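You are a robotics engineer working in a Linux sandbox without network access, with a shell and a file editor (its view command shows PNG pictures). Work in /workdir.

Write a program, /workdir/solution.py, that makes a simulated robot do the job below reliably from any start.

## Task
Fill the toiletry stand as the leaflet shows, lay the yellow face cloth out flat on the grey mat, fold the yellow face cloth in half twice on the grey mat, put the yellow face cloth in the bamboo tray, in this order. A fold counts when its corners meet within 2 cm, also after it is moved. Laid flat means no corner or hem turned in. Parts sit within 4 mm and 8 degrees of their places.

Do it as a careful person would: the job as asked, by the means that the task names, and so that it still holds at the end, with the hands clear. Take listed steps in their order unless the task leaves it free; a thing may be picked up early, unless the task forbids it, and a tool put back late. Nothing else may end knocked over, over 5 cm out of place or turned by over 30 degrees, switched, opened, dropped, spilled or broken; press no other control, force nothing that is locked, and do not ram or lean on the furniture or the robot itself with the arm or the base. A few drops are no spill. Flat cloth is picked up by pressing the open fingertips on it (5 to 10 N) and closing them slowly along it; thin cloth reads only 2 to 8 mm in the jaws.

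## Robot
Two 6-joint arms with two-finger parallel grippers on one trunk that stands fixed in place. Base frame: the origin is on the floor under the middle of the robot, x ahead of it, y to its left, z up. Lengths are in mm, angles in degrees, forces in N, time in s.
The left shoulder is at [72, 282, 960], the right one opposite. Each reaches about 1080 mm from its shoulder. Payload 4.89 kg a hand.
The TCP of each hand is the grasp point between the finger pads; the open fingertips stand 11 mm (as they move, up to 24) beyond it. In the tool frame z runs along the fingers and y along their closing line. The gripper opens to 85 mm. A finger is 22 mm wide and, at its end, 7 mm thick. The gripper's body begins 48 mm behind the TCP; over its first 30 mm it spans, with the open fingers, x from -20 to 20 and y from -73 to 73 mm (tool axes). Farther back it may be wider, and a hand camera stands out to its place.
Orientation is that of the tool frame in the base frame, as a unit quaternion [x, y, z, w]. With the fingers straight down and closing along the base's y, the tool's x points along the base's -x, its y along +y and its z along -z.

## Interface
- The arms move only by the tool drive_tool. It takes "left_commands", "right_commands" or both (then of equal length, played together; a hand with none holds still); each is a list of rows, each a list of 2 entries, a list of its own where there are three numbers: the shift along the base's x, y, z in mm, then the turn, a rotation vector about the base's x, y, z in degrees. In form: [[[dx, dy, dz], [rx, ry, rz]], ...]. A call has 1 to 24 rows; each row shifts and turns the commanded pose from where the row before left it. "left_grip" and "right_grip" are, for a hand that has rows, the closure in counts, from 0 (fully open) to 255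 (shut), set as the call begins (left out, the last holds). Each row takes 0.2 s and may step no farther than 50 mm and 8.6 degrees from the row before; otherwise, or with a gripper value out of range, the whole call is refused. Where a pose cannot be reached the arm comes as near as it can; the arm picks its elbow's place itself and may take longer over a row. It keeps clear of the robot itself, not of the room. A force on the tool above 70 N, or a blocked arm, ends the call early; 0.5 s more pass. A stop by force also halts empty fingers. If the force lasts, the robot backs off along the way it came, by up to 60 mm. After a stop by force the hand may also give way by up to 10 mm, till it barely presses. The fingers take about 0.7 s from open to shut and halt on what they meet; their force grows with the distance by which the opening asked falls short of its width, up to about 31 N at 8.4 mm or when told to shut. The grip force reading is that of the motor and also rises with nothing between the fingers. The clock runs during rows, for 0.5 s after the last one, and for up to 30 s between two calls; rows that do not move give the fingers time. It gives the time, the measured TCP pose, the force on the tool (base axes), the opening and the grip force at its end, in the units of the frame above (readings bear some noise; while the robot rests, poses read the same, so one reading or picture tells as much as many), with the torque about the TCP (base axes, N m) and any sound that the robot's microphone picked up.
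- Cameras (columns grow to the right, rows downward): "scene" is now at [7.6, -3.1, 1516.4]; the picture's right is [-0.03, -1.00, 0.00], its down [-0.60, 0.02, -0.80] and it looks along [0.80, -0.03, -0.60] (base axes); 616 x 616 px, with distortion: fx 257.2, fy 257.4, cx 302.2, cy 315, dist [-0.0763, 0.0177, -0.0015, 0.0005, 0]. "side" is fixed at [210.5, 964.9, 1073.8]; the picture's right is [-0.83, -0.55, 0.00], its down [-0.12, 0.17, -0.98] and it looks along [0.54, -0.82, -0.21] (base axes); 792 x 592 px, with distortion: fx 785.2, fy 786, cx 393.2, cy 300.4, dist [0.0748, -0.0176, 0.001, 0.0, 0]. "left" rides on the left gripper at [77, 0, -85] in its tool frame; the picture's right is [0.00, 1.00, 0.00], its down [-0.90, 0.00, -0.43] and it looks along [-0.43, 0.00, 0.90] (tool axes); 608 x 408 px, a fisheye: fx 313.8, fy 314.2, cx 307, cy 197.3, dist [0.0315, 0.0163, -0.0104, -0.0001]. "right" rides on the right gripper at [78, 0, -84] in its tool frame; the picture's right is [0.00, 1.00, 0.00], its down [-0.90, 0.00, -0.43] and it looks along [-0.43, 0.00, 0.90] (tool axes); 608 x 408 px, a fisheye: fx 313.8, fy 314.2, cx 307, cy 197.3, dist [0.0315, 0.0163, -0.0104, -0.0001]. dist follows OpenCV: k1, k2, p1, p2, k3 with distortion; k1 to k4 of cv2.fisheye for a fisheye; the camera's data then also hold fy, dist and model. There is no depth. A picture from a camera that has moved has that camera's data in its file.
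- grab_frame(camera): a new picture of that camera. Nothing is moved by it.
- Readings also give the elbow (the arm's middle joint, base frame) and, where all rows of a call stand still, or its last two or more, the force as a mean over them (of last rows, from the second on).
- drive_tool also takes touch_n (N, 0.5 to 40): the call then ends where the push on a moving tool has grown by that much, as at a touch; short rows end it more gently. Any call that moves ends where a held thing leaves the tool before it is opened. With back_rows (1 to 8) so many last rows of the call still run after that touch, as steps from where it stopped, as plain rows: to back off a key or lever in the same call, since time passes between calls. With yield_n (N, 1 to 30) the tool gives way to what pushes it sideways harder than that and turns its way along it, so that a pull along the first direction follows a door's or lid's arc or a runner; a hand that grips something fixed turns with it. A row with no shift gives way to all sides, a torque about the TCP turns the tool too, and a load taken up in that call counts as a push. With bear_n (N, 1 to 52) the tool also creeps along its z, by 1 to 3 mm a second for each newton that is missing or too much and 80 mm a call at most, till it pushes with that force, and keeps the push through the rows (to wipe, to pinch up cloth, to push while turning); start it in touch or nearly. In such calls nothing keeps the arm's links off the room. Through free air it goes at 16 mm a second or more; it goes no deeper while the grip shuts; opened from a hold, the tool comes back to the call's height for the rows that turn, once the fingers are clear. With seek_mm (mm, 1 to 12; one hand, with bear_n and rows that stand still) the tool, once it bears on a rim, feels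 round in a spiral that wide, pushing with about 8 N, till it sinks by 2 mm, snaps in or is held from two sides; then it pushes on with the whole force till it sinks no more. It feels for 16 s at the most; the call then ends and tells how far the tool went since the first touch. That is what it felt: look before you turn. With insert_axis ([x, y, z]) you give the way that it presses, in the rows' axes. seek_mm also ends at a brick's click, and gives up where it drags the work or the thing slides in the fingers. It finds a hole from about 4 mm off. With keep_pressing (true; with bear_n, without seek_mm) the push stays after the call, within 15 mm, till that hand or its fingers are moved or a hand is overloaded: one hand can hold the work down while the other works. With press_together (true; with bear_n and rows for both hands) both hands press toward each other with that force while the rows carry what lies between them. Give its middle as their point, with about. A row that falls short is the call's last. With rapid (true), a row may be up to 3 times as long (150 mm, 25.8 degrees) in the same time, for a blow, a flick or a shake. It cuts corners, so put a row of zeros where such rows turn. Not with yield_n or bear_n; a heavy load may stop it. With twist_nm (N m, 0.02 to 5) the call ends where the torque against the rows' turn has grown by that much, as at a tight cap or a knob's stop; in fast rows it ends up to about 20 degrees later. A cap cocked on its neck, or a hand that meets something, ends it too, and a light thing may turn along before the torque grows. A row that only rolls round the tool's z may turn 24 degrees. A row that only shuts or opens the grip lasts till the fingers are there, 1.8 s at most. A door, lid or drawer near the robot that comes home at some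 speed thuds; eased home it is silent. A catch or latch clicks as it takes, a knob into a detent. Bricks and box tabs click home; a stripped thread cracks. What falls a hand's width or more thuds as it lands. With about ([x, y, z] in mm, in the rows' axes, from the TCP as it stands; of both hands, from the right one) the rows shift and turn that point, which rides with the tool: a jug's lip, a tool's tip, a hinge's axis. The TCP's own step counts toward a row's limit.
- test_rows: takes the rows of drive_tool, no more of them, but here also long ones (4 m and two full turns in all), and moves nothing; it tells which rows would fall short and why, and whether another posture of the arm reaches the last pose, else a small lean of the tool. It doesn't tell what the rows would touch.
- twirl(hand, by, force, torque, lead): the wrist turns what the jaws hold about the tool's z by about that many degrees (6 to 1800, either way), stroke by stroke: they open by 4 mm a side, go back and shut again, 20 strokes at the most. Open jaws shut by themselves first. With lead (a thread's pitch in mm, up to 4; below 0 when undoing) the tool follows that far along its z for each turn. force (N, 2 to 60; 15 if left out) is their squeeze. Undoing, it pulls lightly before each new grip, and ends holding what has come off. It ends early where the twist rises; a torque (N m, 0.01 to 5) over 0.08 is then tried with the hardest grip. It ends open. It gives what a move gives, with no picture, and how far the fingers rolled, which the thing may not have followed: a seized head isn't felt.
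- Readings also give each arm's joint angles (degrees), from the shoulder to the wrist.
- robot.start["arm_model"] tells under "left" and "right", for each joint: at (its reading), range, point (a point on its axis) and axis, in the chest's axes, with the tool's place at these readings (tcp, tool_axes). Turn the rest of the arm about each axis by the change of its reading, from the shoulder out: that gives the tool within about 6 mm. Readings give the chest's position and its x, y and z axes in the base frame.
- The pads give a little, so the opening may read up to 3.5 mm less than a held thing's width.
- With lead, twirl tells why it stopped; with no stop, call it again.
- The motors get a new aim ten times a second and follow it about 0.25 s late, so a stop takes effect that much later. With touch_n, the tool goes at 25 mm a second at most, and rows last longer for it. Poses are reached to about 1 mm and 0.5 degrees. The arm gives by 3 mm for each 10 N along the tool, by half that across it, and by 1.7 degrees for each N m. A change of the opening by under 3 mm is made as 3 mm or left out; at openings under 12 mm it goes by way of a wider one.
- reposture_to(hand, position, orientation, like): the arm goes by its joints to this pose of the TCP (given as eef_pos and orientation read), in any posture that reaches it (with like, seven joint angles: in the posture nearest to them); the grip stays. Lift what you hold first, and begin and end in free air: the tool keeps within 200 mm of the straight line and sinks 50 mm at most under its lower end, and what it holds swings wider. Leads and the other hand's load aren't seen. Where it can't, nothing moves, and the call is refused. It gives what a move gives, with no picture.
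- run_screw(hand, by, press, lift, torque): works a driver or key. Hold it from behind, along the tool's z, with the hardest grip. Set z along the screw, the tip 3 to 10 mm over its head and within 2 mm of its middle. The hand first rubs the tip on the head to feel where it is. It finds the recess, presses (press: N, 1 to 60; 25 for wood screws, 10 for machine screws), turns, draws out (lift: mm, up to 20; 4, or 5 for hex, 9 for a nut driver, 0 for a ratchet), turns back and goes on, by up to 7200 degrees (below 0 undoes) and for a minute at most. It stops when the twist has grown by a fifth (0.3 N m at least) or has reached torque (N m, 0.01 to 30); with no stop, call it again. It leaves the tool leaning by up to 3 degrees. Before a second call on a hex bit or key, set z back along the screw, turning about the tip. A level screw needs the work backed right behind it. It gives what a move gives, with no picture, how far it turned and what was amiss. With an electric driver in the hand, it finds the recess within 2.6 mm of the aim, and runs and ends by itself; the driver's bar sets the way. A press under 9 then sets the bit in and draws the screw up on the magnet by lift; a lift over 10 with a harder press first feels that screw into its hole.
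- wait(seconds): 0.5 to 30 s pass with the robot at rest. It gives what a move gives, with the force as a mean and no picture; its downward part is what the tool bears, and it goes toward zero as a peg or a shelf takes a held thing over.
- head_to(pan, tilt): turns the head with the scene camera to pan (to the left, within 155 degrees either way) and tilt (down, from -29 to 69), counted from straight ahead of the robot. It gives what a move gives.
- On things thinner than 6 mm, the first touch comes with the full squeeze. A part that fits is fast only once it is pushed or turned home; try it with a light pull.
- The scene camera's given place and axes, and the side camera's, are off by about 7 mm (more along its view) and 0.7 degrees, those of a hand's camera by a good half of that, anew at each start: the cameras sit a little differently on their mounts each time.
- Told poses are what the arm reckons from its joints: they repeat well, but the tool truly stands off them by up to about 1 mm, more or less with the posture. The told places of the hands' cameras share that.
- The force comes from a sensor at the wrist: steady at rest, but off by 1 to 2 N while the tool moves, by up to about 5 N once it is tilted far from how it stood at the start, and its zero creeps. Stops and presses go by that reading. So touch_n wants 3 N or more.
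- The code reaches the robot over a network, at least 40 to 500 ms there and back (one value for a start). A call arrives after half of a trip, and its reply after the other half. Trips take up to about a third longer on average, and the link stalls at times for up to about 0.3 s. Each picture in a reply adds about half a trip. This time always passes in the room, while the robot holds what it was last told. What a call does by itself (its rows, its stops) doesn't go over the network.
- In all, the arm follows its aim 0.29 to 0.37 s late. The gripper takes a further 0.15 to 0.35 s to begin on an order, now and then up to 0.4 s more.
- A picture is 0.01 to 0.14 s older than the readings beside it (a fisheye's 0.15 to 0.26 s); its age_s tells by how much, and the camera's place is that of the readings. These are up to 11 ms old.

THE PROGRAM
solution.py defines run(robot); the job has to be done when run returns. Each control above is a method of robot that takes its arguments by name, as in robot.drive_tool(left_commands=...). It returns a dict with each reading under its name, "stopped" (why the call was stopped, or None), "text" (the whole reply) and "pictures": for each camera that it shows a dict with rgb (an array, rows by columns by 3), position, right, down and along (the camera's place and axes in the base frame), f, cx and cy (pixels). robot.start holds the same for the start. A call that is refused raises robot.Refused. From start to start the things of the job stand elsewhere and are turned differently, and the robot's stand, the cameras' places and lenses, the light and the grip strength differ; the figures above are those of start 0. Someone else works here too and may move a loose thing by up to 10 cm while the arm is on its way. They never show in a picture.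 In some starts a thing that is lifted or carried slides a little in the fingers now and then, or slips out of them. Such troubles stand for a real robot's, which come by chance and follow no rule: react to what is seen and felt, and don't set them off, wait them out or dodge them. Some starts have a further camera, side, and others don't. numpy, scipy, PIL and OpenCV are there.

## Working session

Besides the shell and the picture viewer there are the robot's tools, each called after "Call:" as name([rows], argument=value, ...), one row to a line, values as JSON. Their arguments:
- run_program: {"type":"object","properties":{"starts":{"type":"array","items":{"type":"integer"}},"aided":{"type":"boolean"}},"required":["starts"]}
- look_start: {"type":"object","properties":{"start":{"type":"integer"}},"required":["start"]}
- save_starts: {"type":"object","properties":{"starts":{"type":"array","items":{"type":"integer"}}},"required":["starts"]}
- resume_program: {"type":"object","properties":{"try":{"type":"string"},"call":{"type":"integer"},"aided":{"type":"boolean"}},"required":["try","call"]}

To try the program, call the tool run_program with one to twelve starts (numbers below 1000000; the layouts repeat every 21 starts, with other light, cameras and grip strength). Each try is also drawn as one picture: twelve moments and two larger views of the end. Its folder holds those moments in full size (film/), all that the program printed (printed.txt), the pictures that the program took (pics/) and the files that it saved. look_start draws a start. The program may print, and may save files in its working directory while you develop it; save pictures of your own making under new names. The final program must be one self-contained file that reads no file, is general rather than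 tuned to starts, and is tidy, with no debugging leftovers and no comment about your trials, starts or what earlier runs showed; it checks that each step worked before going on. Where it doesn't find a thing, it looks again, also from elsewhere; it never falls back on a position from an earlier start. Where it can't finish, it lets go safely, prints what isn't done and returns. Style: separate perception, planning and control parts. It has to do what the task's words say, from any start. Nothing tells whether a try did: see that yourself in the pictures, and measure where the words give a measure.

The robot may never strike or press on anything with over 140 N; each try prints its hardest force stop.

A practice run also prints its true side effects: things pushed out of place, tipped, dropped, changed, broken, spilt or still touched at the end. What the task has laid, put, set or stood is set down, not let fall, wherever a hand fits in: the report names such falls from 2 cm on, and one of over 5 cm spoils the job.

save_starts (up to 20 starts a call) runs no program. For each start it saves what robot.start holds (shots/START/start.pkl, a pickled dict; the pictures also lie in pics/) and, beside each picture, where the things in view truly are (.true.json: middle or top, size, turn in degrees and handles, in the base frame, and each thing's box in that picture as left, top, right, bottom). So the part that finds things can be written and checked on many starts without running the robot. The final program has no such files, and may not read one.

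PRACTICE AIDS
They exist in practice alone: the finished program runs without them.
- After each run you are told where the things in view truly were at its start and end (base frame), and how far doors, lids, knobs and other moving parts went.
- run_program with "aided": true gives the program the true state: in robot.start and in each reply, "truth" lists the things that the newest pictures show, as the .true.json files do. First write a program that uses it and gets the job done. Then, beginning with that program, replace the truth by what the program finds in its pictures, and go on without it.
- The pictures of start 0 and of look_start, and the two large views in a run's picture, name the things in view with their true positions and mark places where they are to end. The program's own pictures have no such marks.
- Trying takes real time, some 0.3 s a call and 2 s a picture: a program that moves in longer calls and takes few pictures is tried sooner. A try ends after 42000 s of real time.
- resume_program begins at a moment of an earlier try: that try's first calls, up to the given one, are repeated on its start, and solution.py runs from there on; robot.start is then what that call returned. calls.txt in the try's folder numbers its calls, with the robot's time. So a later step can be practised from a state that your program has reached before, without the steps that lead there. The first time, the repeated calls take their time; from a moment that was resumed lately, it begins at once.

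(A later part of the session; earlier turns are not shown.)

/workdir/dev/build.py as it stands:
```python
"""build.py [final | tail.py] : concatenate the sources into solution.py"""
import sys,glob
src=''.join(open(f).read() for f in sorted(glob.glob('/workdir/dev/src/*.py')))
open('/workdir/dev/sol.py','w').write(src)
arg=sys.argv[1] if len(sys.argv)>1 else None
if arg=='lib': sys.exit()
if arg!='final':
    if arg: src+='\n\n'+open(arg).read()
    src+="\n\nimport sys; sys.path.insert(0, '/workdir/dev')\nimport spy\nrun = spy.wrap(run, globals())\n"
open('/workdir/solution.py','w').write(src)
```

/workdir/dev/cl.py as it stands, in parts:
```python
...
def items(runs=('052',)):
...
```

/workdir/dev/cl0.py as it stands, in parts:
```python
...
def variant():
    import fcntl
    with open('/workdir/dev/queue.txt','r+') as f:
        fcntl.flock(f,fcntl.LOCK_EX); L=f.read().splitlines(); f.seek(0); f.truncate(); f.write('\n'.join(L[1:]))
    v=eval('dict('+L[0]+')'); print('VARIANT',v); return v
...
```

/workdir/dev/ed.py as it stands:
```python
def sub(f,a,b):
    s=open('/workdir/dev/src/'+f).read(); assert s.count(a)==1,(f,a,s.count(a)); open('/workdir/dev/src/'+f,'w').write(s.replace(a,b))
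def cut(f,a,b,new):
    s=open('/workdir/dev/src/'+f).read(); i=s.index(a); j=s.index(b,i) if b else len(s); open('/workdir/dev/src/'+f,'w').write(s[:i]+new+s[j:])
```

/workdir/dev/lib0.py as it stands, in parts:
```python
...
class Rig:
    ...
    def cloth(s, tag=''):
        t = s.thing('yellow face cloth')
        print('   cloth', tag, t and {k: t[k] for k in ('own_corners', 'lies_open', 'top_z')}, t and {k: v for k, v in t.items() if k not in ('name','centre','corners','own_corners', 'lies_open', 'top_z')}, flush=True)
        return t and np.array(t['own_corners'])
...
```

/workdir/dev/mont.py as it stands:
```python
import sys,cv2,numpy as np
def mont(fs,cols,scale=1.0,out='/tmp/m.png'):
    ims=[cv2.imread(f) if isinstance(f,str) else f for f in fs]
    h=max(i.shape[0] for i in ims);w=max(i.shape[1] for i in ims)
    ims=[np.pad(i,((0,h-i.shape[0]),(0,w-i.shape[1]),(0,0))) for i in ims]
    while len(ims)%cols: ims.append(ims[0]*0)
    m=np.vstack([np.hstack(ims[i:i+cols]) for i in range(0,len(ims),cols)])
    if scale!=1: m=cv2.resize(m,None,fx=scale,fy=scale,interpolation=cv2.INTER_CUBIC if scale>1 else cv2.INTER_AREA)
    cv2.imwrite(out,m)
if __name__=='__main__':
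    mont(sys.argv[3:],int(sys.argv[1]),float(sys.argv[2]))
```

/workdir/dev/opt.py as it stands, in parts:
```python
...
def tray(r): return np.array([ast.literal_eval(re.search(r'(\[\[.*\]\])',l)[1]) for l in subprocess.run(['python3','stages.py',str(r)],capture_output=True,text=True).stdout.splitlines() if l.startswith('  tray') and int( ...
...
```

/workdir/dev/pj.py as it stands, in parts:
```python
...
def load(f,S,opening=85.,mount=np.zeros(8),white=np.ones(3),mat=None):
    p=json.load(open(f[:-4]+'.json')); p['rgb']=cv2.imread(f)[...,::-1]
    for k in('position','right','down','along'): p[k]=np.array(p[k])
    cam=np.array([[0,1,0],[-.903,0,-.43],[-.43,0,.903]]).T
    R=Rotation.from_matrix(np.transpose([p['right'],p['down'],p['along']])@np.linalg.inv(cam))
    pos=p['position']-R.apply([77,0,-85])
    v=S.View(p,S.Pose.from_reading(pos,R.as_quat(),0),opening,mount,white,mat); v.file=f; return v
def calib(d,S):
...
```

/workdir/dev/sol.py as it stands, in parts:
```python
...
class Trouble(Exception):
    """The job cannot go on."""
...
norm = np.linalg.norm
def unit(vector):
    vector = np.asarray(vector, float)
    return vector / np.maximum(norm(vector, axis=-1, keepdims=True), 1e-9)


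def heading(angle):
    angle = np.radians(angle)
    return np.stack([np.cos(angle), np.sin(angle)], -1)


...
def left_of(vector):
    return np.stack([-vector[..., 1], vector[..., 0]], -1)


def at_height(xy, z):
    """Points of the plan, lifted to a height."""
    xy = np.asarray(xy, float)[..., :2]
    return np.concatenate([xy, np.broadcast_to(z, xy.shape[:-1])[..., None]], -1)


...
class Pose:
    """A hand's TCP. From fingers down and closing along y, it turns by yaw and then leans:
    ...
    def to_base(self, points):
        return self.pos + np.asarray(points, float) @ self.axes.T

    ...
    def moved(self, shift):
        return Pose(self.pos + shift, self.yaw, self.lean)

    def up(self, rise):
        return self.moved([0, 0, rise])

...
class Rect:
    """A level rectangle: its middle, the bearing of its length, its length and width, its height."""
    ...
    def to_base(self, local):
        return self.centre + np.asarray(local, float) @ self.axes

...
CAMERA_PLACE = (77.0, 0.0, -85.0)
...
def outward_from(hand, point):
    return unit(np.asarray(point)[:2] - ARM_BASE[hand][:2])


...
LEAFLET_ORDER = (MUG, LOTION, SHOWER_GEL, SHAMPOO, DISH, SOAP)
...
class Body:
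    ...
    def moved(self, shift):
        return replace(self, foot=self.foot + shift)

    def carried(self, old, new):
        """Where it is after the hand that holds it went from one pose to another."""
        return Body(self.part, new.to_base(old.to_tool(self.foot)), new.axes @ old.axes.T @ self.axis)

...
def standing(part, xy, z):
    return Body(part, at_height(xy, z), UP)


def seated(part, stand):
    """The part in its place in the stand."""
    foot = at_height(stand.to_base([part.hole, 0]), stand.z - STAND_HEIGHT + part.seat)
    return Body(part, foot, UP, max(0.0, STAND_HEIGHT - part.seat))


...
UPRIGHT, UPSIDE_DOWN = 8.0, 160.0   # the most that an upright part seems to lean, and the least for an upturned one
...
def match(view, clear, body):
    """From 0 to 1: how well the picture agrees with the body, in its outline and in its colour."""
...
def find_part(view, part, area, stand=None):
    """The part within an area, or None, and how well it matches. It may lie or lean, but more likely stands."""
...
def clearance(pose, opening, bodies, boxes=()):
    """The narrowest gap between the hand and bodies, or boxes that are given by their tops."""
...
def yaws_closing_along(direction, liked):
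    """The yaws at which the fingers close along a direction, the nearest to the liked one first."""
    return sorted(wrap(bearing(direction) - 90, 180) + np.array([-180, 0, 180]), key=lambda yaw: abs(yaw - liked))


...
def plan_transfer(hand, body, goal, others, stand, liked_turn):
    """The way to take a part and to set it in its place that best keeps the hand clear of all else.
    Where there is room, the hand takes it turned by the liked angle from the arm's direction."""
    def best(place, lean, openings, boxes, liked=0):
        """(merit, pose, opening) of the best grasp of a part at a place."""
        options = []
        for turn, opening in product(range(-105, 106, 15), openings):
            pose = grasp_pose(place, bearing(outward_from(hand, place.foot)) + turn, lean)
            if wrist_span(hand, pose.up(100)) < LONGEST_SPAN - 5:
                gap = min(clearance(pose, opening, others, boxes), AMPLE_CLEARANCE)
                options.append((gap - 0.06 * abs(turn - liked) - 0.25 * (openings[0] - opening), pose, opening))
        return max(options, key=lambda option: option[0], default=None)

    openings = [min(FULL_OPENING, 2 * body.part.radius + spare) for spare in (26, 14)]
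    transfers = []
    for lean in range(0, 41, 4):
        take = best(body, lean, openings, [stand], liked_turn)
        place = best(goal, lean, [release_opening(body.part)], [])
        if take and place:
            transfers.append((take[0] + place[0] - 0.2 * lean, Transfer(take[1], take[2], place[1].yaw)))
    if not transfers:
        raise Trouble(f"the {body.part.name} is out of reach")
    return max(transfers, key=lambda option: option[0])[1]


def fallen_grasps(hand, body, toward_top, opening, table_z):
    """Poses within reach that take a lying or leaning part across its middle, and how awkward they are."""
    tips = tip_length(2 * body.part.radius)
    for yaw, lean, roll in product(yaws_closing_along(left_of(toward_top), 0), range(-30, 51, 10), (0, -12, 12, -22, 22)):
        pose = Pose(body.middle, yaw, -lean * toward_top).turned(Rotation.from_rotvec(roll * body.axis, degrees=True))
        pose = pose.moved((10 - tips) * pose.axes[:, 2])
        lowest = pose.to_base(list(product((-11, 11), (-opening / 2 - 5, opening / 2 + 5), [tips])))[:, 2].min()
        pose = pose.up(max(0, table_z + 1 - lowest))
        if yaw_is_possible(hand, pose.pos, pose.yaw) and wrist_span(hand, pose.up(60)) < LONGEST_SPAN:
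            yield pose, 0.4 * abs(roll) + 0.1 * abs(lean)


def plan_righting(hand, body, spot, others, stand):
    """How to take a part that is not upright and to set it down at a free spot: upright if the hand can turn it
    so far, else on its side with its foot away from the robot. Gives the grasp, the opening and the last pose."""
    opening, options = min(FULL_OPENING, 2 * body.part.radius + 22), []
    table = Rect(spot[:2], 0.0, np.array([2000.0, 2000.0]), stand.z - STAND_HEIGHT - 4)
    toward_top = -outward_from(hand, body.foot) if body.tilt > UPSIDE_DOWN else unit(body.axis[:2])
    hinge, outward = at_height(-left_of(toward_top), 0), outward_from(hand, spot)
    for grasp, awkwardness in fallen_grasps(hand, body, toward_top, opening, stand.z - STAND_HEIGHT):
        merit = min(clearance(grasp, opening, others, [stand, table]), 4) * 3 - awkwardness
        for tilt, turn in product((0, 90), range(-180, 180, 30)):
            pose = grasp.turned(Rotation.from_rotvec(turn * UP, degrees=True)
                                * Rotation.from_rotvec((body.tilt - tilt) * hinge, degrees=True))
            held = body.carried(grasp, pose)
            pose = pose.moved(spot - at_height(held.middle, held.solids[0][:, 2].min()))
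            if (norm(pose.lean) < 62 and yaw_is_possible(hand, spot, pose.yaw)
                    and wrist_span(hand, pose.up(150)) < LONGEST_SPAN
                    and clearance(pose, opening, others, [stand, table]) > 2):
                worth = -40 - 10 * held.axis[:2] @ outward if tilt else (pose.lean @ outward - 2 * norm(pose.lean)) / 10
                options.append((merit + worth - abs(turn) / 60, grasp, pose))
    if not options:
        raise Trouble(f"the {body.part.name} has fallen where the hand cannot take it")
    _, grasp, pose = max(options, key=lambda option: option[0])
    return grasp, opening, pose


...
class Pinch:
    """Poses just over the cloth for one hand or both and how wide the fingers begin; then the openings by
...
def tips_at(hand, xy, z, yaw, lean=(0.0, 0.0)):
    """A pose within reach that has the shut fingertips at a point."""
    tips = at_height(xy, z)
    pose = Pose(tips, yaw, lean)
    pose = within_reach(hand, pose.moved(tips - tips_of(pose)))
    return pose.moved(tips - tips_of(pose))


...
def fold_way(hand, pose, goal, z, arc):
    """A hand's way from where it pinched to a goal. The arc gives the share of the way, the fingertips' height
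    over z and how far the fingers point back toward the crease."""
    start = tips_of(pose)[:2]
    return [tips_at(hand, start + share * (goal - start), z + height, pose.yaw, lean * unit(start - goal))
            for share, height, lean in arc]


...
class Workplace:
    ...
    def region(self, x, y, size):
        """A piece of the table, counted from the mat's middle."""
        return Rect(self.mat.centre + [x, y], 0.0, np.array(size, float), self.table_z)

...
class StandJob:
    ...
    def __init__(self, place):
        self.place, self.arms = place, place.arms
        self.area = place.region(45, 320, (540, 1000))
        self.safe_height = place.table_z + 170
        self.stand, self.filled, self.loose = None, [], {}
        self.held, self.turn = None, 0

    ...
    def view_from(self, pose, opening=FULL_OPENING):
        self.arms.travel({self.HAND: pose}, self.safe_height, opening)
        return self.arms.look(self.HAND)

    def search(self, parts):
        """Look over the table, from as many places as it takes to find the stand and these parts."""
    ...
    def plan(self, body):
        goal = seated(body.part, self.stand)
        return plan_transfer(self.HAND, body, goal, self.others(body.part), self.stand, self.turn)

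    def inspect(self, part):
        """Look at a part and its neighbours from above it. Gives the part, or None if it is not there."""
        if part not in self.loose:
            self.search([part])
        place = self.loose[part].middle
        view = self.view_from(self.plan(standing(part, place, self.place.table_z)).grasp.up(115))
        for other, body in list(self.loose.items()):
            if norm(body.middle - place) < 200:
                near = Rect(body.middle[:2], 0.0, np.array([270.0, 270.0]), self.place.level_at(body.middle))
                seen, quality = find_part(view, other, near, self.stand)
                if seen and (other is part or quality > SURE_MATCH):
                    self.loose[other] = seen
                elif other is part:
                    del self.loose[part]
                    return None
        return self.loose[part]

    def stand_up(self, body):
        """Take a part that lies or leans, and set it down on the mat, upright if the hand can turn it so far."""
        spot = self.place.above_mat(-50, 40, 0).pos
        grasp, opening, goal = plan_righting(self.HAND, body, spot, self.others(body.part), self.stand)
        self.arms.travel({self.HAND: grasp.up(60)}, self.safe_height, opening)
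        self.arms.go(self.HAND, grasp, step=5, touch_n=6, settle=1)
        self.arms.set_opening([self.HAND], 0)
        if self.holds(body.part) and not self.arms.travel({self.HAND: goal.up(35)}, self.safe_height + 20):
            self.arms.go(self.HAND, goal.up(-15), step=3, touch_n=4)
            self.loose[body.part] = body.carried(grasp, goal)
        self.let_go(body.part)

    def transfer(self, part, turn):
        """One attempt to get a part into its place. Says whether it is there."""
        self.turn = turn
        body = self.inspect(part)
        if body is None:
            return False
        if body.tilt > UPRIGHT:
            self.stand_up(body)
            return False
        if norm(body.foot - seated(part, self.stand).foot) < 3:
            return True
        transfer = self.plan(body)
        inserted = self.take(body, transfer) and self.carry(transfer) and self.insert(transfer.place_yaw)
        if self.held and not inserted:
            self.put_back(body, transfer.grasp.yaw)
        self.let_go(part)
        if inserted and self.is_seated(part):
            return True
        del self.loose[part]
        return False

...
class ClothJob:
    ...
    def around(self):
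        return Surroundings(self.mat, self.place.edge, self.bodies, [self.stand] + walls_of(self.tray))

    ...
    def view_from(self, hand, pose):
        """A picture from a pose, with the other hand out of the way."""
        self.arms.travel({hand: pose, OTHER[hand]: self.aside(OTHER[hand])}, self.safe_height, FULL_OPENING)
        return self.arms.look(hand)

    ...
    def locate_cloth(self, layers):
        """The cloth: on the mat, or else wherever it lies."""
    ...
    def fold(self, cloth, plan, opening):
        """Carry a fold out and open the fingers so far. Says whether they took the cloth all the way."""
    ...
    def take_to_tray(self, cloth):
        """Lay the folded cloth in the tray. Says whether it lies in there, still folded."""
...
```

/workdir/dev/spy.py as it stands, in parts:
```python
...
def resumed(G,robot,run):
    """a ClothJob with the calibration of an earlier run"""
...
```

```bash
cd /workdir/dev; python3 - <<'E'
import sol as S,pj,numpy as np,cv2
from mont import mont
mat,mount,white,L,R=pj.calib('/workdir/runs/090_start124',S)
print(mat)
area=S.Rect(mat.centre+[90,320],0.,np.array([630.,1000]),mat.z-3)
for f in L:
    v=pj.load(f,S,mount=mount['left'],white=white['left'],mat=mat)
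    b,q=S.find_part(v,S.MUG,area); print(f[-12:],v.hand_pose.pos.round(),b and b.foot.round(),round(q,2))
mont(L[2:],3,.8)
stand=S.Rect(np.array([775.,260]),1.,S.STAND_SIZE,762.)
for part in S.LEAFLET_ORDER[:2]+S.LEAFLET_ORDER[4:]:
  for xy in ((1080,400),(1120,408),(1150,300),(1130,150),(1100,560),(1150,500)):
    try:
        t=S.plan_transfer('left',S.standing(part,np.array(xy,float),740.),S.seated(part,stand),[],stand,0); print(part.name,xy,t.grasp.lean.round(),round(t.grasp.yaw),round(t.place_yaw))
    except S.Trouble as e: print(xy,e)
E
python3 - <<'E'
import glob,json,collections,numpy as np
P=collections.defaultdict(list)
for f in glob.glob('/workdir/shots/*/pics/*scene.true.json')+glob.glob('/workdir/shots/*/*scene.true.json'):
    T=json.load(open(f)); T=T if isinstance(T,list) else T.get('things',T)
    for t in T:
        if 'centre' in t: P[t['name']].append(t['centre'][:2])
for k,v in P.items(): print(k,len(v),np.min(v,0),np.max(v,0))
E
```

```text
Rect(centre=array([ 7.85201627e+02, -7.19532333e-01]), yaw=np.float64(-0.08804838376276526), size=array([349.08490349, 359.01768181]), z=np.float64(741.1960975448799))
044_left.png [ 675.  329. 1100.] [1029.  392.  738.] 1.0
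046_left.png [ 785.  399. 1101.] [1028.  392.  738.] 1.0
049_left.png [1027.  391.  898.] [1028.  392.  738.] 0.97
051_left.png [1026.  392.  842.] [1122.  407.  738.] 1.0
057_left.png [ 675.  329. 1101.] [1123.  407.  738.] 0.97
059_left.png [ 785.  399. 1100.] [1122.  407.  738.] 1.0
062_left.png [665. 438. 991.] [1124.  407.  738.] 1.0
064_left.png [855. 439. 990.] [1121.  407.  738.] 0.97
067_left.png [855. 239. 991.] [1121.  409.  738.] 0.94
069_left.png [665. 238. 991.] [1124.  408.  738.] 0.9
072_left.png [ 675.    9. 1115.] None 0.16
074_left.png [ 755.  599. 1041.] [1122.  405.  738.] 1.0
mug (1080, 400) [32. -1.] -1 -11
(1120, 408) the mug is out of reach
(1150, 300) the mug is out of reach
(1130, 150) the mug is out of reach
mug (1100, 560) [40.  5.] 8 -11
(1150, 500) the mug is out of reach
lotion bottle (1080, 400) [32. -1.] -1 -12
(1120, 408) the lotion bottle is out of reach
(1150, 300) the lotion bottle is out of reach
(1130, 150) the lotion bottle is out of reach
lotion bottle (1100, 560) [40.  5.] 8 -12
(1150, 500) the lotion bottle is out of reach
soap dish (1080, 400) [32. -1.] -1 -15
(1120, 408) the soap dish is out of reach
(1150, 300) the soap dish is out of reach
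(1130, 150) the soap dish is out of reach
soap dish (1100, 560) [40.  5.] 8 -15
(1150, 500) the soap dish is out of reach
soap (1080, 400) [28. -1.] -1 -15
(1120, 408) the soap is out of reach
(1150, 300) the soap is out of reach
(1130, 150) the soap is out of reach
soap (1100, 560) [40.  5.] 8 -15
(1150, 500) the soap is out of reach
toiletry stand 180 [757. 148.] [873. 346.]
footed soap dish 180 [616. 274.] [974. 591.]
shampoo bottle 180 [641. 295.] [1044.  547.]
shower gel bottle 180 [631. 258.] [980. 623.]
lotion bottle 180 [625. 253.] [964. 561.]
tooth mug 180 [657. 257.] [1027.  572.]
round guest soap 180 [614. 289.] [981. 588.]
yellow face cloth 180 [ 961. -471.] [1048. -181.]
bamboo tray 179 [ 699. -460.] [ 767. -251.]
leaflet 1 [1117.  232.] [1117.  232.]
```

View /tmp/m.png

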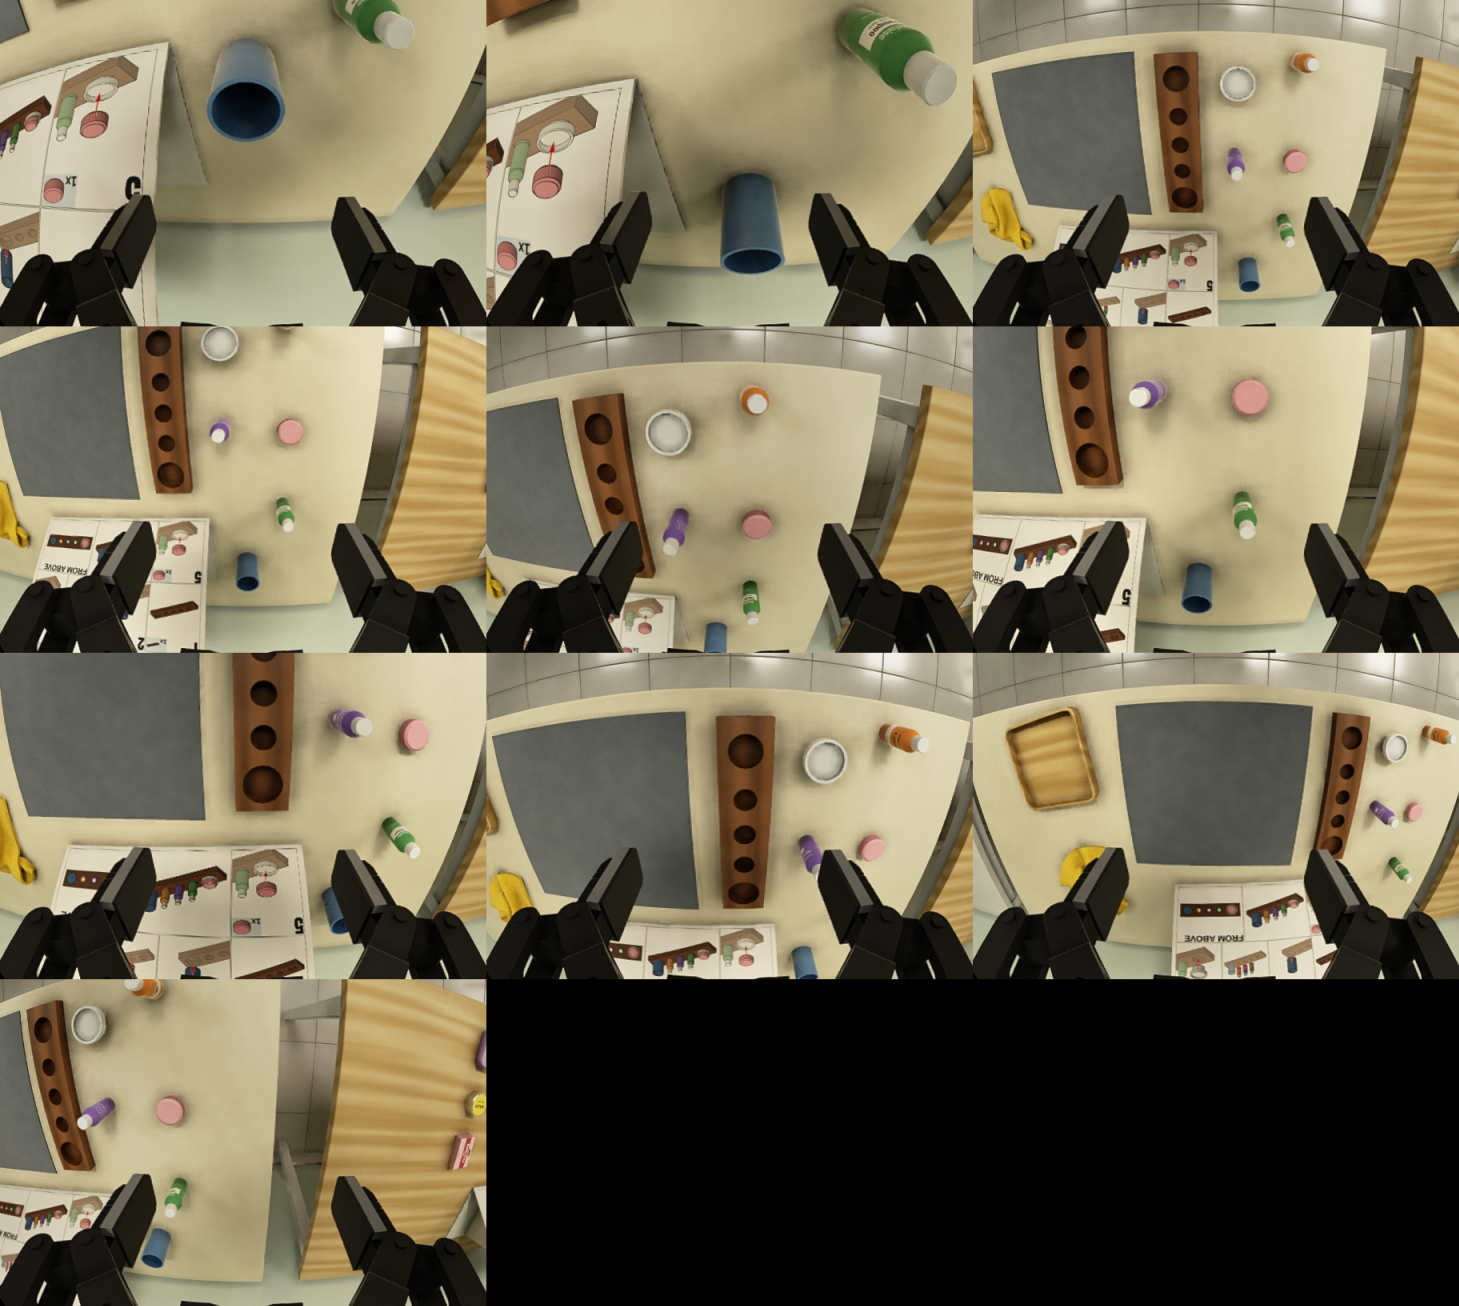

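```bash
cd /workdir/dev; python3 - <<'E'
from ed import *
sub('30_plan_parts.py','''keeps the hand clear of all else.
    Where there is room,''','''keeps the hand clear of all else; None if the
    part stands too far off. Where there is room,''')
sub('30_plan_parts.py','for lean in range(0, 41, 4):','for lean in range(0, 33, 4):')
sub('30_plan_parts.py','''    if not transfers:
        raise Trouble(f"the {body.part.name} is out of reach")
    return max(transfers, key=lambda option: option[0])[1]
''','''    return max(transfers, key=lambda option: option[0])[1] if transfers else None
''')
sub('30_plan_parts.py','''def fallen_grasps(hand, body, toward_top, opening, table_z):
    """Poses within reach that take a lying or leaning part across''','''def middle_grasps(hand, body, toward_top, opening, table_z):
    """Poses within reach that take a part across''')
sub('30_plan_parts.py','in fallen_grasps(','in middle_grasps(')
sub('30_plan_parts.py','range(-30, 51, 10), (0, -12','range(-30, 61, 5), (0, -12')
sub('30_plan_parts.py','''def plan_righting(hand, body, spot, others, stand):
    """How to take a part that is not upright and to set it down at a free spot: upright if the hand can turn it
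    so far,''','''def plan_fetching(hand, body, spot, others, stand):
    """How to take a fallen or distant part and to set it down at a free spot: upright if the hand can turn it
    so far,''')
sub('30_plan_parts.py','''    toward_top = -outward_from(hand, body.foot) if body.tilt > UPSIDE_DOWN else unit(body.axis[:2])
''','''    toward_top = unit(body.axis[:2]) if UPRIGHT < body.tilt < UPSIDE_DOWN else -outward_from(hand, body.foot)
''')
sub('30_plan_parts.py','has fallen where the hand cannot take it','is where the hand cannot take it')
sub('52_stand.py','place.region(45, 320, (540, 1000))','place.region(90, 320, (630, 1000))')
sub('52_stand.py','''        view = self.view_from(self.plan(standing(part, place, self.place.table_z)).grasp.up(115))
''','''        transfer = self.plan(standing(part, place, self.place.table_z))
        short_of_it = Pose(at_height(place[:2] - 90 * outward_from(self.HAND, place), self.safe_height))
        view = self.view_from(transfer.grasp.up(115) if transfer else short_of_it)
''')
sub('52_stand.py','''    def stand_up(self, body):
        """Take a part that lies or leans, and set it down''','''    def fetch(self, body):
        """Take a fallen or distant part, and set it down''')
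sub('52_stand.py','plan_righting(','plan_fetching(')
sub('52_stand.py','''        if body.tilt > UPRIGHT:
            self.stand_up(body)
            return False
        if norm(body.foot - seated(part, self.stand).foot) < 3:
            return True
        transfer = self.plan(body)
''','''        transfer = self.plan(body) if body.tilt <= UPRIGHT else None
        if transfer is None:
            self.fetch(body)
            return False
        if norm(body.foot - seated(part, self.stand).foot) < 3:
            return True
''')
E
python3 build.py lib; python3 - <<'E'
import sol as S,numpy as np,time
stand=S.Rect(np.array([775.,260]),1.,S.STAND_SIZE,762.)
others=[S.standing(S.SHAMPOO,np.array([966.,477]),740.)]
for part in S.LEAFLET_ORDER[:2]+S.LEAFLET_ORDER[4:]:
  for xy in ((1060,400),(1090,400),(1122,408),(1144,300),(1100,560),(1150,500)):
    b=S.standing(part,np.array(xy,float),740.)
    t=S.plan_transfer('left',b,S.seated(part,stand),others,stand,0)
    if t: print(part.name,xy,'direct',t.grasp.lean.round()); continue
    try:
        t0=time.time(); g,o,p=S.plan_fetching('left',b,np.array([735.,40,743]),others,stand)
        print(part.name,xy,g.pos.round(),g.lean.round(),round(g.yaw),'clear',round(S.clearance(g,o,others)),round(S.clearance(g,o,[],[S.Rect(np.zeros(2),0,np.ones(2)*9e3,740.)])),'->',p.pos.round(),p.lean.round(),round(p.yaw),'tilt',round(b.carried(g,p).tilt),round(time.time()-t0,1))
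    except S.Trouble as e: print(xy,e)
E
cat tail_stand.py
```

```text
mug (1060, 400) direct [24. -0.]
mug (1090, 400) [1085.  400.  787.] [30. -1.] -1 clear 32 31 -> [730.  40. 790.] [30. -1.] -1 tilt 0 0.2
mug (1122, 408) [1114.  408.  785.] [45. -1.] -1 clear 27 28 -> [728.  44. 788.] [ 39. -23.] -31 tilt 0 0.1
(1144, 300) the mug is where the hand cannot take it
mug (1100, 560) [1093.  559.  786.] [40.  5.] 8 clear 22 31 -> [729.  43. 789.] [ 37. -15.] -22 tilt 0 0.2
(1150, 500) the mug is where the hand cannot take it
lotion bottle (1060, 400) direct [24. -0.]
lotion bottle (1090, 400) [1083.  400.  794.] [30. -1.] -1 clear 33 34 -> [728.  40. 797.] [30. -1.] -1 tilt 0 0.2
lotion bottle (1122, 408) [1112.  408.  792.] [45. -1.] -1 clear 27 33 -> [727.  45. 795.] [ 39. -23.] -31 tilt 0 0.2
(1144, 300) the lotion bottle is where the hand cannot take it
lotion bottle (1100, 560) [1091.  559.  793.] [40.  5.] 8 clear 22 34 -> [727.  43. 796.] [ 37. -15.] -22 tilt 0 0.2
(1150, 500) the lotion bottle is where the hand cannot take it
soap dish (1060, 400) direct [24. -0.]
soap dish (1090, 400) direct [32. -1.]
soap dish (1122, 408) [1115.  408.  763.] [45. -1.] -1 clear 28 6 -> [729.  43. 766.] [ 39. -23.] -31 tilt 0 0.1
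(1144, 300) the soap dish is where the hand cannot take it
soap dish (1100, 560) [1094.  559.  764.] [40.  5.] 8 clear 22 10 -> [730.  42. 767.] [ 37. -15.] -22 tilt 0 0.2
(1150, 500) the soap dish is where the hand cannot take it
soap (1060, 400) direct [24. -0.]
soap (1090, 400) direct [32. -1.]
soap (1122, 408) [1114.  408.  764.] [45. -1.] -1 clear 27 7 -> [728.  44. 767.] [ 39. -23.] -31 tilt 0 0.2
(1144, 300) the soap is where the hand cannot take it
soap (1100, 560) [1093.  559.  765.] [40.  5.] 8 clear 22 8 -> [728.  43. 768.] [ 37. -15.] -22 tilt 0 0.2
(1150, 500) the soap is where the hand cannot take it
def run(robot):
    place = Workplace(Arms(robot))
    StandJob(place).run()
    print('DONE')
```

```bash
cd /workdir/dev; python3 build.py tail_stand.py; awk 'length>123' sol.py
```

```text
(no output)
```

Call:
run_program(starts=[124], aided=true)

```text
start 124: the program ran to its end; ended at 348 s after 162 calls; force stops 0; side effects: none; picture: runs/091_start124/film.png
truly, at the start (base frame, mm): toiletry stand middle [775.0, 260.0, 751.0], turned -89.0 degrees; footed soap dish middle [667.0, 360.0, 756.0], turned 22.0 degrees; shampoo bottle middle [966.0, 477.0, 782.0], turned -62.0 degrees; shower gel bottle middle [807.0, 360.0, 782.0], turned -14.0 degrees; lotion bottle middle [625.0, 465.0, 782.0], turned 27.0 degrees; tooth mug middle [1027.0, 393.0, 777.0], turned 39.0 degrees; round guest soap middle [815.0, 480.0, 750.0], turned 106.0 degrees; yellow face cloth middle [1031.0, -323.0, 758.0], its own corners [[1094.0, -231.0, 743.0], [1067.0, -380.0, 743.0], [1029.0, -425.0, 743.0], [923.0, -237.0, 748.0]], 34% lying open; grey mat top [785.0, 0.0, 743.0], turned -90.0 degrees; bamboo tray top [708.0, -342.0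, 746.0], turned -82.0 degrees; bamboo tray middle [708.0, -342.0, 753.0], turned -82.0 degrees
truly, at the end (base frame, mm): toiletry stand middle [775.0, 260.0, 751.0], turned -89.0 degrees; footed soap dish middle [660.0, 257.0, 762.0], turned 13.0 degrees; shampoo bottle middle [727.0, 259.0, 788.0], turned -80.0 degrees; shower gel bottle middle [780.0, 259.0, 788.0], turned -22.0 degrees; lotion bottle middle [834.0, 260.0, 788.0], turned 10.0 degrees; tooth mug middle [896.0, 262.0, 783.0], turned 30.0 degrees; round guest soap middle [661.0, 257.0, 782.0], turned 88.0 degrees; yellow face cloth middle [1031.0, -323.0, 758.0], its own corners [[1094.0, -231.0, 743.0], [1067.0, -380.0, 743.0], [1029.0, -425.0, 743.0], [923.0, -237.0, 748.0]], 34% lying open; grey mat top [785.0, 0.0, 743.0], turned -90.0 degrees; bamboo tray top [708.0, -342.0, 746.0], turned -82.0 degrees; bamboo tray middle [708.0, -342.0, 753.0], turned -82.0 degrees
```

```bash
cd /workdir/dev; grep -n "mug\|fetch\|take\|inspect" ../runs/091_start124/log.txt | cut -c1-190 | head -40; python3 - <<'E'
import glob,re,numpy as np
for r in ('074','075','079','082','089','070','071','091'):
  for d in sorted(glob.glob(f'/workdir/runs/{r}_*')):
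    try: L=open(d+'/log.txt').read().splitlines()
    except: continue
    last=''
    for l in L:
        if re.match(r'\[\d+\] \w+ t=',l): last=l
        if l.startswith('      T') and re.search(r'\] (take|inspect|search|pinch|locate\w+) ',last): print(d[14:],last[:22],l.strip())
E
```

```text
45:[36] inspect t=82 L[1027.4  391.5  898.7] y-2 l[16  0] F[0 0 0] w85.3 g0
46:[37] look left inspect
47:[38] take t=86 L[1026.   391.8  842.7] y-2 l[16  0] F[-1  0  0] w77.2 g0
48:[39] look left take
49:   > find_again Body(mug, [1027.6  391.7  738.2], [0. 0. 1.], 0.00)
50:[40] take t=90 L[1025.7  392.   783.1] y-2 l[16  0] F[-1  0  1] w77.2 g0 touch_n=8
51:[41] take t=92 L[1025.7  392.3  783.3] y-2 l[16  0] F[0 0 1] w52.1 g31
56:      T tooth mug [1027.0, 393.0, 823.0] tilt 0
58:   > find_in_hand Body(mug, [1027.8  391.6  784.2], [-0.  0.  1.], 0.00)
60:      T tooth mug [894.0, 316.0, 824.0] tilt 0
62:   > find_in_hand Body(mug, [895.6 314.3 784.4], [-0.  0.  1.], 0.00)
64:      T tooth mug [895.0, 262.0, 823.0] tilt 0
66:   > find_in_hand Body(mug, [896.4 260.4 783.6], [-0.  0.  1.], 0.00)
69:      T tooth mug [895.0, 263.0, 819.0] tilt 0
71:   > find_in_hand Body(mug, [896.1 261.4 780.2], [-0.  0.  1.], 0.00)
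74:      T tooth mug [895.0, 262.0, 806.0] tilt 0
77:      T tooth mug [896.0, 262.0, 784.0] tilt 0
83:   > find_seated Body(mug, [896.7 260.8 744.2], [0. 0. 1.], 16.00)
84:[57] inspect t=126 L[625.4 464.  899.2] y5 l[0 0] F[0 0 1] w85.3 g0
85:[58] look left inspect
86:[59] take t=130 L[625.6 464.4 843.7] y4 l[0 0] F[0 0 0] w56.4 g0
87:[60] look left take
89:[61] take t=134 L[626.  464.3 783.3] y4 l[0 0] F[0 0 1] w56.4 g0 touch_n=8
90:[62] take t=136 L[626.1 464.3 783.4] y4 l[0 0] F[0 0 1] w29.7 g32
123:[78] inspect t=176 L[808.1 359.7 898.5] y-5 l[0 0] F[ 0 -1  0] w85.3 g0
124:[79] look left inspect
125:[80] take t=180 L[806.7 359.5 843.6] y-4 l[0 0] F[-1  0  1] w55.9 g0
126:[81] look left take
128:[82] take t=184 L[808.3 359.5 784. ] y-4 l[0 0] F[0 0 1] w55.9 g0 touch_n=8
129:[83] take t=186 L[808.4 359.5 784.1] y-4 l[0 0] F[-1 -1  1] w29.7 g32
162:[99] inspect t=216 L[966.8 476.6 898.7] y3 l[4 0] F[0 0 0] w85.3 g0
163:[100] look left inspect
164:[101] take t=219 L[966.  476.7 844.8] y4 l[4 0] F[0 0 0] w55.9 g0
165:[102] look left take
167:[103] take t=223 L[966.9 476.8 784.3] y4 l[4 0] F[-1  0  1] w55.9 g0 touch_n=8
168:[104] take t=226 L[967.  476.8 784.5] y4 l[4 0] F[0 0 1] w29.7 g31
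201:[120] inspect t=264 L[668.1 360.1 890.7] y-6 l[0 0] F[0 0 0] w85.3 g0
202:[121] look left inspect
203:[122] take t=267 L[667.5 359.8 836.6] y-6 l[0 0] F[ 0 -1  1] w85.3 g0
204:[123] look left take
082_start1008 [122] take t=247 L[701 T footed soap dish [727.0, 349.0, 756.0] tilt 0
082_start1013 [38] take t=84 L[738.1 T tooth mug [703.0, 342.0, 778.0] tilt 0
089_start1073 [145] take t=287 L[683 T round guest soap [642.0, 512.0, 750.0] tilt 0
089_start1098 [122] take t=258 L[878 T footed soap dish [811.0, 445.0, 756.0] tilt 0
089_start1103 [143] take t=282 L[945 T round guest soap [914.0, 403.0, 750.0] tilt 0
070_start66 [38] take t=84 L[756.5 T tooth mug [736.0, 441.0, 778.0] tilt 0
070_start72 [133] take t=249 L[739 T round guest soap [831.0, 297.0, 750.0] tilt 0
070_start78 [116] take t=203 L[758 T footed soap dish [694.0, 561.0, 756.0] tilt 0
070_start79 [133] take t=239 L[844 T round guest soap [932.0, 392.0, 750.0] tilt 0
070_start80 [134] take t=239 L[701 T round guest soap [793.0, 559.0, 750.0] tilt 0
071_start92 [123] take t=248 L[730 T footed soap dish [638.0, 372.0, 756.0] tilt 0
071_start94 [143] take t=279 L[640 T round guest soap [629.0, 433.0, 750.0] tilt 0
```

Call:
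resume_program(try="090_start124", call=58, aided=true)

```text
start 124: the program ran to its end; ended at 501 s after 171 calls; force stops 0; side effects: none; picture: runs/092_start124/film.png
truly, at the start (base frame, mm): toiletry stand middle [775.0, 260.0, 751.0], turned -89.0 degrees; footed soap dish middle [667.0, 360.0, 756.0], turned 22.0 degrees; shampoo bottle middle [966.0, 477.0, 782.0], turned -62.0 degrees; shower gel bottle middle [807.0, 360.0, 782.0], turned -14.0 degrees; lotion bottle middle [625.0, 465.0, 782.0], turned 27.0 degrees; tooth mug middle [1027.0, 393.0, 777.0], turned 39.0 degrees; round guest soap middle [815.0, 480.0, 750.0], turned 106.0 degrees; yellow face cloth middle [1031.0, -323.0, 758.0], its own corners [[1094.0, -231.0, 743.0], [1067.0, -380.0, 743.0], [1029.0, -425.0, 743.0], [923.0, -237.0, 748.0]], 34% lying open; grey mat top [785.0, 0.0, 743.0], turned -90.0 degrees; bamboo tray top [708.0, -342.0, 746.0], turned -82.0 degrees; bamboo tray middle [708.0, -342.0, 753.0], turned -82.0 degrees
truly, at the end (base frame, mm): toiletry stand middle [775.0, 260.0, 751.0], turned -89.0 degrees; footed soap dish middle [660.0, 257.0, 762.0], turned 13.0 degrees; shampoo bottle middle [726.0, 258.0, 788.0], turned -80.0 degrees; shower gel bottle middle [780.0, 259.0, 788.0], turned -22.0 degrees; lotion bottle middle [834.0, 260.0, 788.0], turned 10.0 degrees; tooth mug middle [896.0, 261.0, 783.0], turned 26.0 degrees; round guest soap middle [661.0, 257.0, 782.0], turned 88.0 degrees; yellow face cloth middle [1031.0, -323.0, 758.0], its own corners [[1094.0, -231.0, 743.0], [1067.0, -380.0, 743.0], [1029.0, -425.0, 743.0], [923.0, -237.0, 748.0]], 34% lying open; grey mat top [785.0, 0.0, 743.0], turned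 -90.0 degrees; bamboo tray top [708.0, -342.0, 746.0], turned -82.0 degrees; bamboo tray middle [708.0, -342.0, 753.0], turned -82.0 degrees
```

```bash
cd /workdir/dev; grep -n "mug\|fetch\|take\|inspect" ../runs/092_start124/log.txt | cut -c1-190 | head -24; head -3 ../runs/092_start124/calls.txt; python3 - <<'E'
import pickle,glob
for f in sorted(glob.glob('/workdir/runs/092_start124/v*.pkl'))[:18:4]:
    print(f[-24:],pickle.load(open(f,'rb'))['known'].get('tooth mug',{}).get('centre'))
E
```

```text
45:[36] inspect t=205 L[1031.7  408.7  909.7] y-0 l[17  0] F[-1  0  0] w85.3 g0
46:[37] look left inspect
47:   > plan_fetching (Pose([1112.7  407.1  784.8] y-1 l[45. -1.]), 72.60, Pose([728.5  43.4 787.8] y-31 l[ 39. -23.]))
48:[38] fetch t=209 L[1112.2  406.9  844.2] y-1 l[45 -1] F[-2  1  1] w73.2 g0
49:[39] fetch t=212 L[1112.1  407.   784.9] y-1 l[45 -1] F[-1  1  0] w73.2 g0 touch_n=6
50:[40] fetch t=215 L[1112.1  407.   784.9] y-1 l[45 -1] F[-1  1  0] w50.5 g31
51:[41] fetch t=220 L[728.4  43.5 822.3] y-31 l[ 39 -23] F[-1  1  0] w50.5 g32
52:      T tooth mug [735.0, 40.0, 815.0] tilt 0
53:[42] fetch t=224 L[728.9  43.3 788. ] y-31 l[ 39 -23] F[-2  0  1] w50.5 g31 touch_n=4 STOP row 14 (left hand): touch
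54:      T tooth mug [736.0, 40.0, 781.0] tilt 0
57:[45] inspect t=231 L[735.4  39.5 897.1] y-29 l[0 0] F[0 0 0] w85.3 g0
58:[46] look left inspect
59:[47] take t=234 L[736.3  39.4 845.5] y-29 l[0 0] F[0 0 0] w77.2 g0
60:[48] look left take
61:   > find_again Body(mug, [735.8  38.9 742.5], [0. 0. 1.], 0.00)
62:[49] take t=239 L[735.6  38.5 785. ] y-29 l[0 0] F[ 0 -1  0] w77.2 g0 touch_n=8
63:[50] take t=241 L[735.5  38.8 786.4] y-29 l[0 0] F[-1  0  3] w50.8 g32
68:      T tooth mug [736.0, 39.0, 822.0] tilt 0
70:   > find_in_hand Body(mug, [736.1  38.9 784.2], [-0.  0.  1.], 0.00)
72:      T tooth mug [897.0, 209.0, 823.0] tilt 0
74:   > find_in_hand Body(mug, [897.5 208.6 785.3], [-0. -0.  1.], 0.00)
76:      T tooth mug [896.0, 261.0, 824.0] tilt 0
78:   > find_in_hand Body(mug, [896.6 260.9 785.3], [-0. -0.  1.], 0.00)
81:      T tooth mug [896.0, 262.0, 820.0] tilt 0
1 3.1 s drive_tool
2 6.5 s drive_tool
3 6.9 s grab_frame
124/v003__locate_mat.pkl [1120.0, 408.0, 778.0]
v011__look_round_mat.pkl [1120.0, 408.0, 778.0]
v021__look_round_mat.pkl [1120.0, 408.0, 778.0]
v029__look_round_mat.pkl [1120.0, 408.0, 778.0]
tart124/v046_inspect.pkl [736.0, 40.0, 781.0]
```

```bash
cd /workdir/dev; cp -r src src_bak9; for s in 1015 1073 1070; do grep -B8 "plan_second_fold" ../runs/089_start$s/log.txt | grep "look right"; done
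cat > tail_f.py <<'E'
P=dict(run='089_start1015',share=.35,inset=19,opening=50,squeeze=0,goal=36,lean=9,side=1,tray=0,rel=30,tests='')
ORDER=None
def truth(): return np.array(spy.CUR.truth['yellow face cloth']['own_corners'])
def report(tag,yaw=0):
    c=truth()[ORDER]; d=c-c[0]; d[:,:2]=d[:,:2]@heading(yaw+np.array([0,90])).T; D=c[:,None]-c[None]
    print('R %-7s xy %2.0f 3d %2.0f'%(tag,norm(D[...,:2],axis=2).max(),norm(D,axis=2).max()),d[1:].round().astype(int).tolist(),'z0',int(c[0,2]),'top',int(spy.CUR.truth['yellow face cloth']['top_z']))
def side(j,c=None):
    c=truth()[:,:2].mean(0) if c is None else c
    for yaw,back,h,lean,off in ((0,125,35,58,25),(90,120,70,45,-35)):
        pose=Pose(at_height(c-back*heading(yaw)+off*heading(yaw+90),j.mat.z+h),yaw,lean*heading(yaw)); pose=pose.moved(pose.pos-pose.to_base(CAMERA_PLACE))
        j.view_from('right',pose)
def plan2(cloth,around):
    far_left, near_left, near_right, far_right = cloth.corners; s=P['share']
    start, end = (1-s) * near_left + s * far_left, (1-s) * near_right + s * far_right
    way = unit(end - start); o=P['opening']
    pose = tips_at("left", start + P['inset'] * way, around.mat.z + 11, yaws_closing_along(way, 0)[0], P['lean'] * way)
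    arc = P.get('arc',((0.16, 30, -6), (0.2, 70, 0), (0.5, 105, 10), (0.8, 80, 24), (0.95, 45, 30), (1, 21, 30)))
    return (Pinch({"left": pose}, o, tuple(np.linspace(o,16,4)[1:]), at_height(P.get('adv',7.3*(o-16)/34) * way, 0)),
            {"left": fold_way("left", pose, end - P['goal'] * way + left_of(way), around.mat.z, arc)})
def run(robot):
    global ORDER
    P.update(spy.variant())
    j=spy.resumed(globals(),robot,P['run']); a=j.arms; m=j.mat
    cloth=j.locate_cloth(2); c=truth(); R=np.argsort(c[:,1]); r,l=R[:2],R[2:]
    ORDER=np.r_[r[np.argsort(c[r,2])],l[np.argsort(-c[l,2])]]
    so=a.set_opening
    a.set_opening=lambda hands,opening,**k: so(hands,max(opening,P['squeeze']),**k)
    j.fold(cloth,plan2(cloth,j.around),P['rel']); a.set_opening=so
    cloth=j.locate_cloth(4); report('fold2')
    if P['side']: side(j)
    exec(open('/workdir/dev/extra.py').read(),globals()); extra(j,cloth)
    if P['tray']:
        cloth=j.locate_cloth(4); j.take_to_tray(cloth); report('tray',j.tray.yaw)
E
echo "def extra(j,cloth): pass" > extra.py
cat > sv.py <<'E'
import sys,glob,pickle,cv2
from mont import mont
ims=[]
for r in sys.argv[1:]:
  for d in glob.glob('/workdir/runs/%03d_*'%int(r)):
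    print(d[14:],''.join(l for l in open(d+'/log.txt') if l.startswith(('R ','VARIANT','Traceback')) or 'Error' in l).replace(', ',','),end='')
    for f in sorted(glob.glob(d+'/v*_side.pkl')):
        im=cv2.cvtColor(pickle.load(open(f,'rb'))['picture']['rgb'],cv2.COLOR_RGB2BGR)[130:290,100:500].copy(); cv2.putText(im,r+f[-14:-9],(3,14),0,.5,(0,0,255),1); ims.append(im)
if ims: mont(ims,2 if len(ims)<5 else 4,2 if len(ims)<5 else 1.2)
E
echo "side=1" > queue.txt; python3 build.py tail_f.py
```

```text
(no output)
```

```bash
cd /workdir/dev; for s in 1015 1073 1070; do grep -B16 "plan_second_fold" ../runs/089_start$s/log.txt | grep "^\[" | cut -c1-60; done
```

```text
[244] gap_at t=478 L[ 585.   430.3 1043.7] y0 l[0 0] F[0 1 0
[245] look right gap_at
[237] gap_at t=506 L[ 584.4  429.5 1043.6] y-0 l[0 0] F[1 1 
[238] look right gap_at
[238] gap_at t=519 L[ 585.9  330.8 1044.5] y-0 l[0 0] F[0 1 
[239] look right gap_at
```

Call:
resume_program(try="089_start1015", call=245, aided=true)

```text
start 1015: the program ran to its end; ended at 518 s after 21 calls; force stops 0; side effects: none; picture: runs/093_start1015/film.png
truly, at the start (base frame, mm): toiletry stand middle [804.0, 232.0, 751.0], turned -90.0 degrees; footed soap dish middle [676.0, 327.0, 756.0], turned -68.0 degrees; shampoo bottle middle [663.0, 450.0, 782.0], turned -62.0 degrees; shower gel bottle middle [953.0, 510.0, 782.0], turned 20.0 degrees; lotion bottle middle [804.0, 388.0, 782.0], turned 113.0 degrees; tooth mug middle [955.0, 427.0, 777.0], turned -175.0 degrees; round guest soap middle [981.0, 315.0, 750.0], turned 171.0 degrees; yellow face cloth middle [974.0, -349.0, 759.0], its own corners [[1036.0, -261.0, 743.0], [1017.0, -404.0, 743.0], [976.0, -454.0, 743.0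], [857.0, -269.0, 748.0]], 35% lying open; grey mat top [785.0, 0.0, 743.0], turned -90.0 degrees; bamboo tray top [713.0, -356.0, 746.0], turned -87.0 degrees; bamboo tray middle [713.0, -356.0, 753.0], turned -87.0 degrees
truly, at the end (base frame, mm): toiletry stand middle [805.0, 232.0, 751.0], turned -90.0 degrees; footed soap dish middle [690.0, 232.0, 762.0], turned -47.0 degrees; shampoo bottle middle [756.0, 232.0, 788.0], turned -79.0 degrees; shower gel bottle middle [809.0, 232.0, 788.0], turned 1.0 degrees; lotion bottle middle [865.0, 232.0, 788.0], turned 102.0 degrees; tooth mug middle [926.0, 232.0, 783.0], turned -144.0 degrees; round guest soap middle [690.0, 233.0, 782.0], turned 131.0 degrees; yellow face cloth middle [725.0, -80.0, 755.0], its own corners [[663.0, -143.0, 773.0], [659.0, -155.0, 756.0], [664.0, -153.0, 751.0], [660.0, -145.0, 746.0]], 28% lying open; grey mat top [785.0, 0.0, 743.0], turned -90.0 degrees; bamboo tray top [713.0, -356.0, 746.0], turned -87.0 degrees; bamboo tray middle [713.0, -356.0, 753.0], turned -87.0 degrees
```

```bash
cd /workdir/dev; python3 sv.py 93
```

```text
093_start1015 VARIANT {'side': 1}
R fold2   xy 13 3d 27 [[4,-8,5],[-1,-10,10],[3,2,27]] z0 746 top 778
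```

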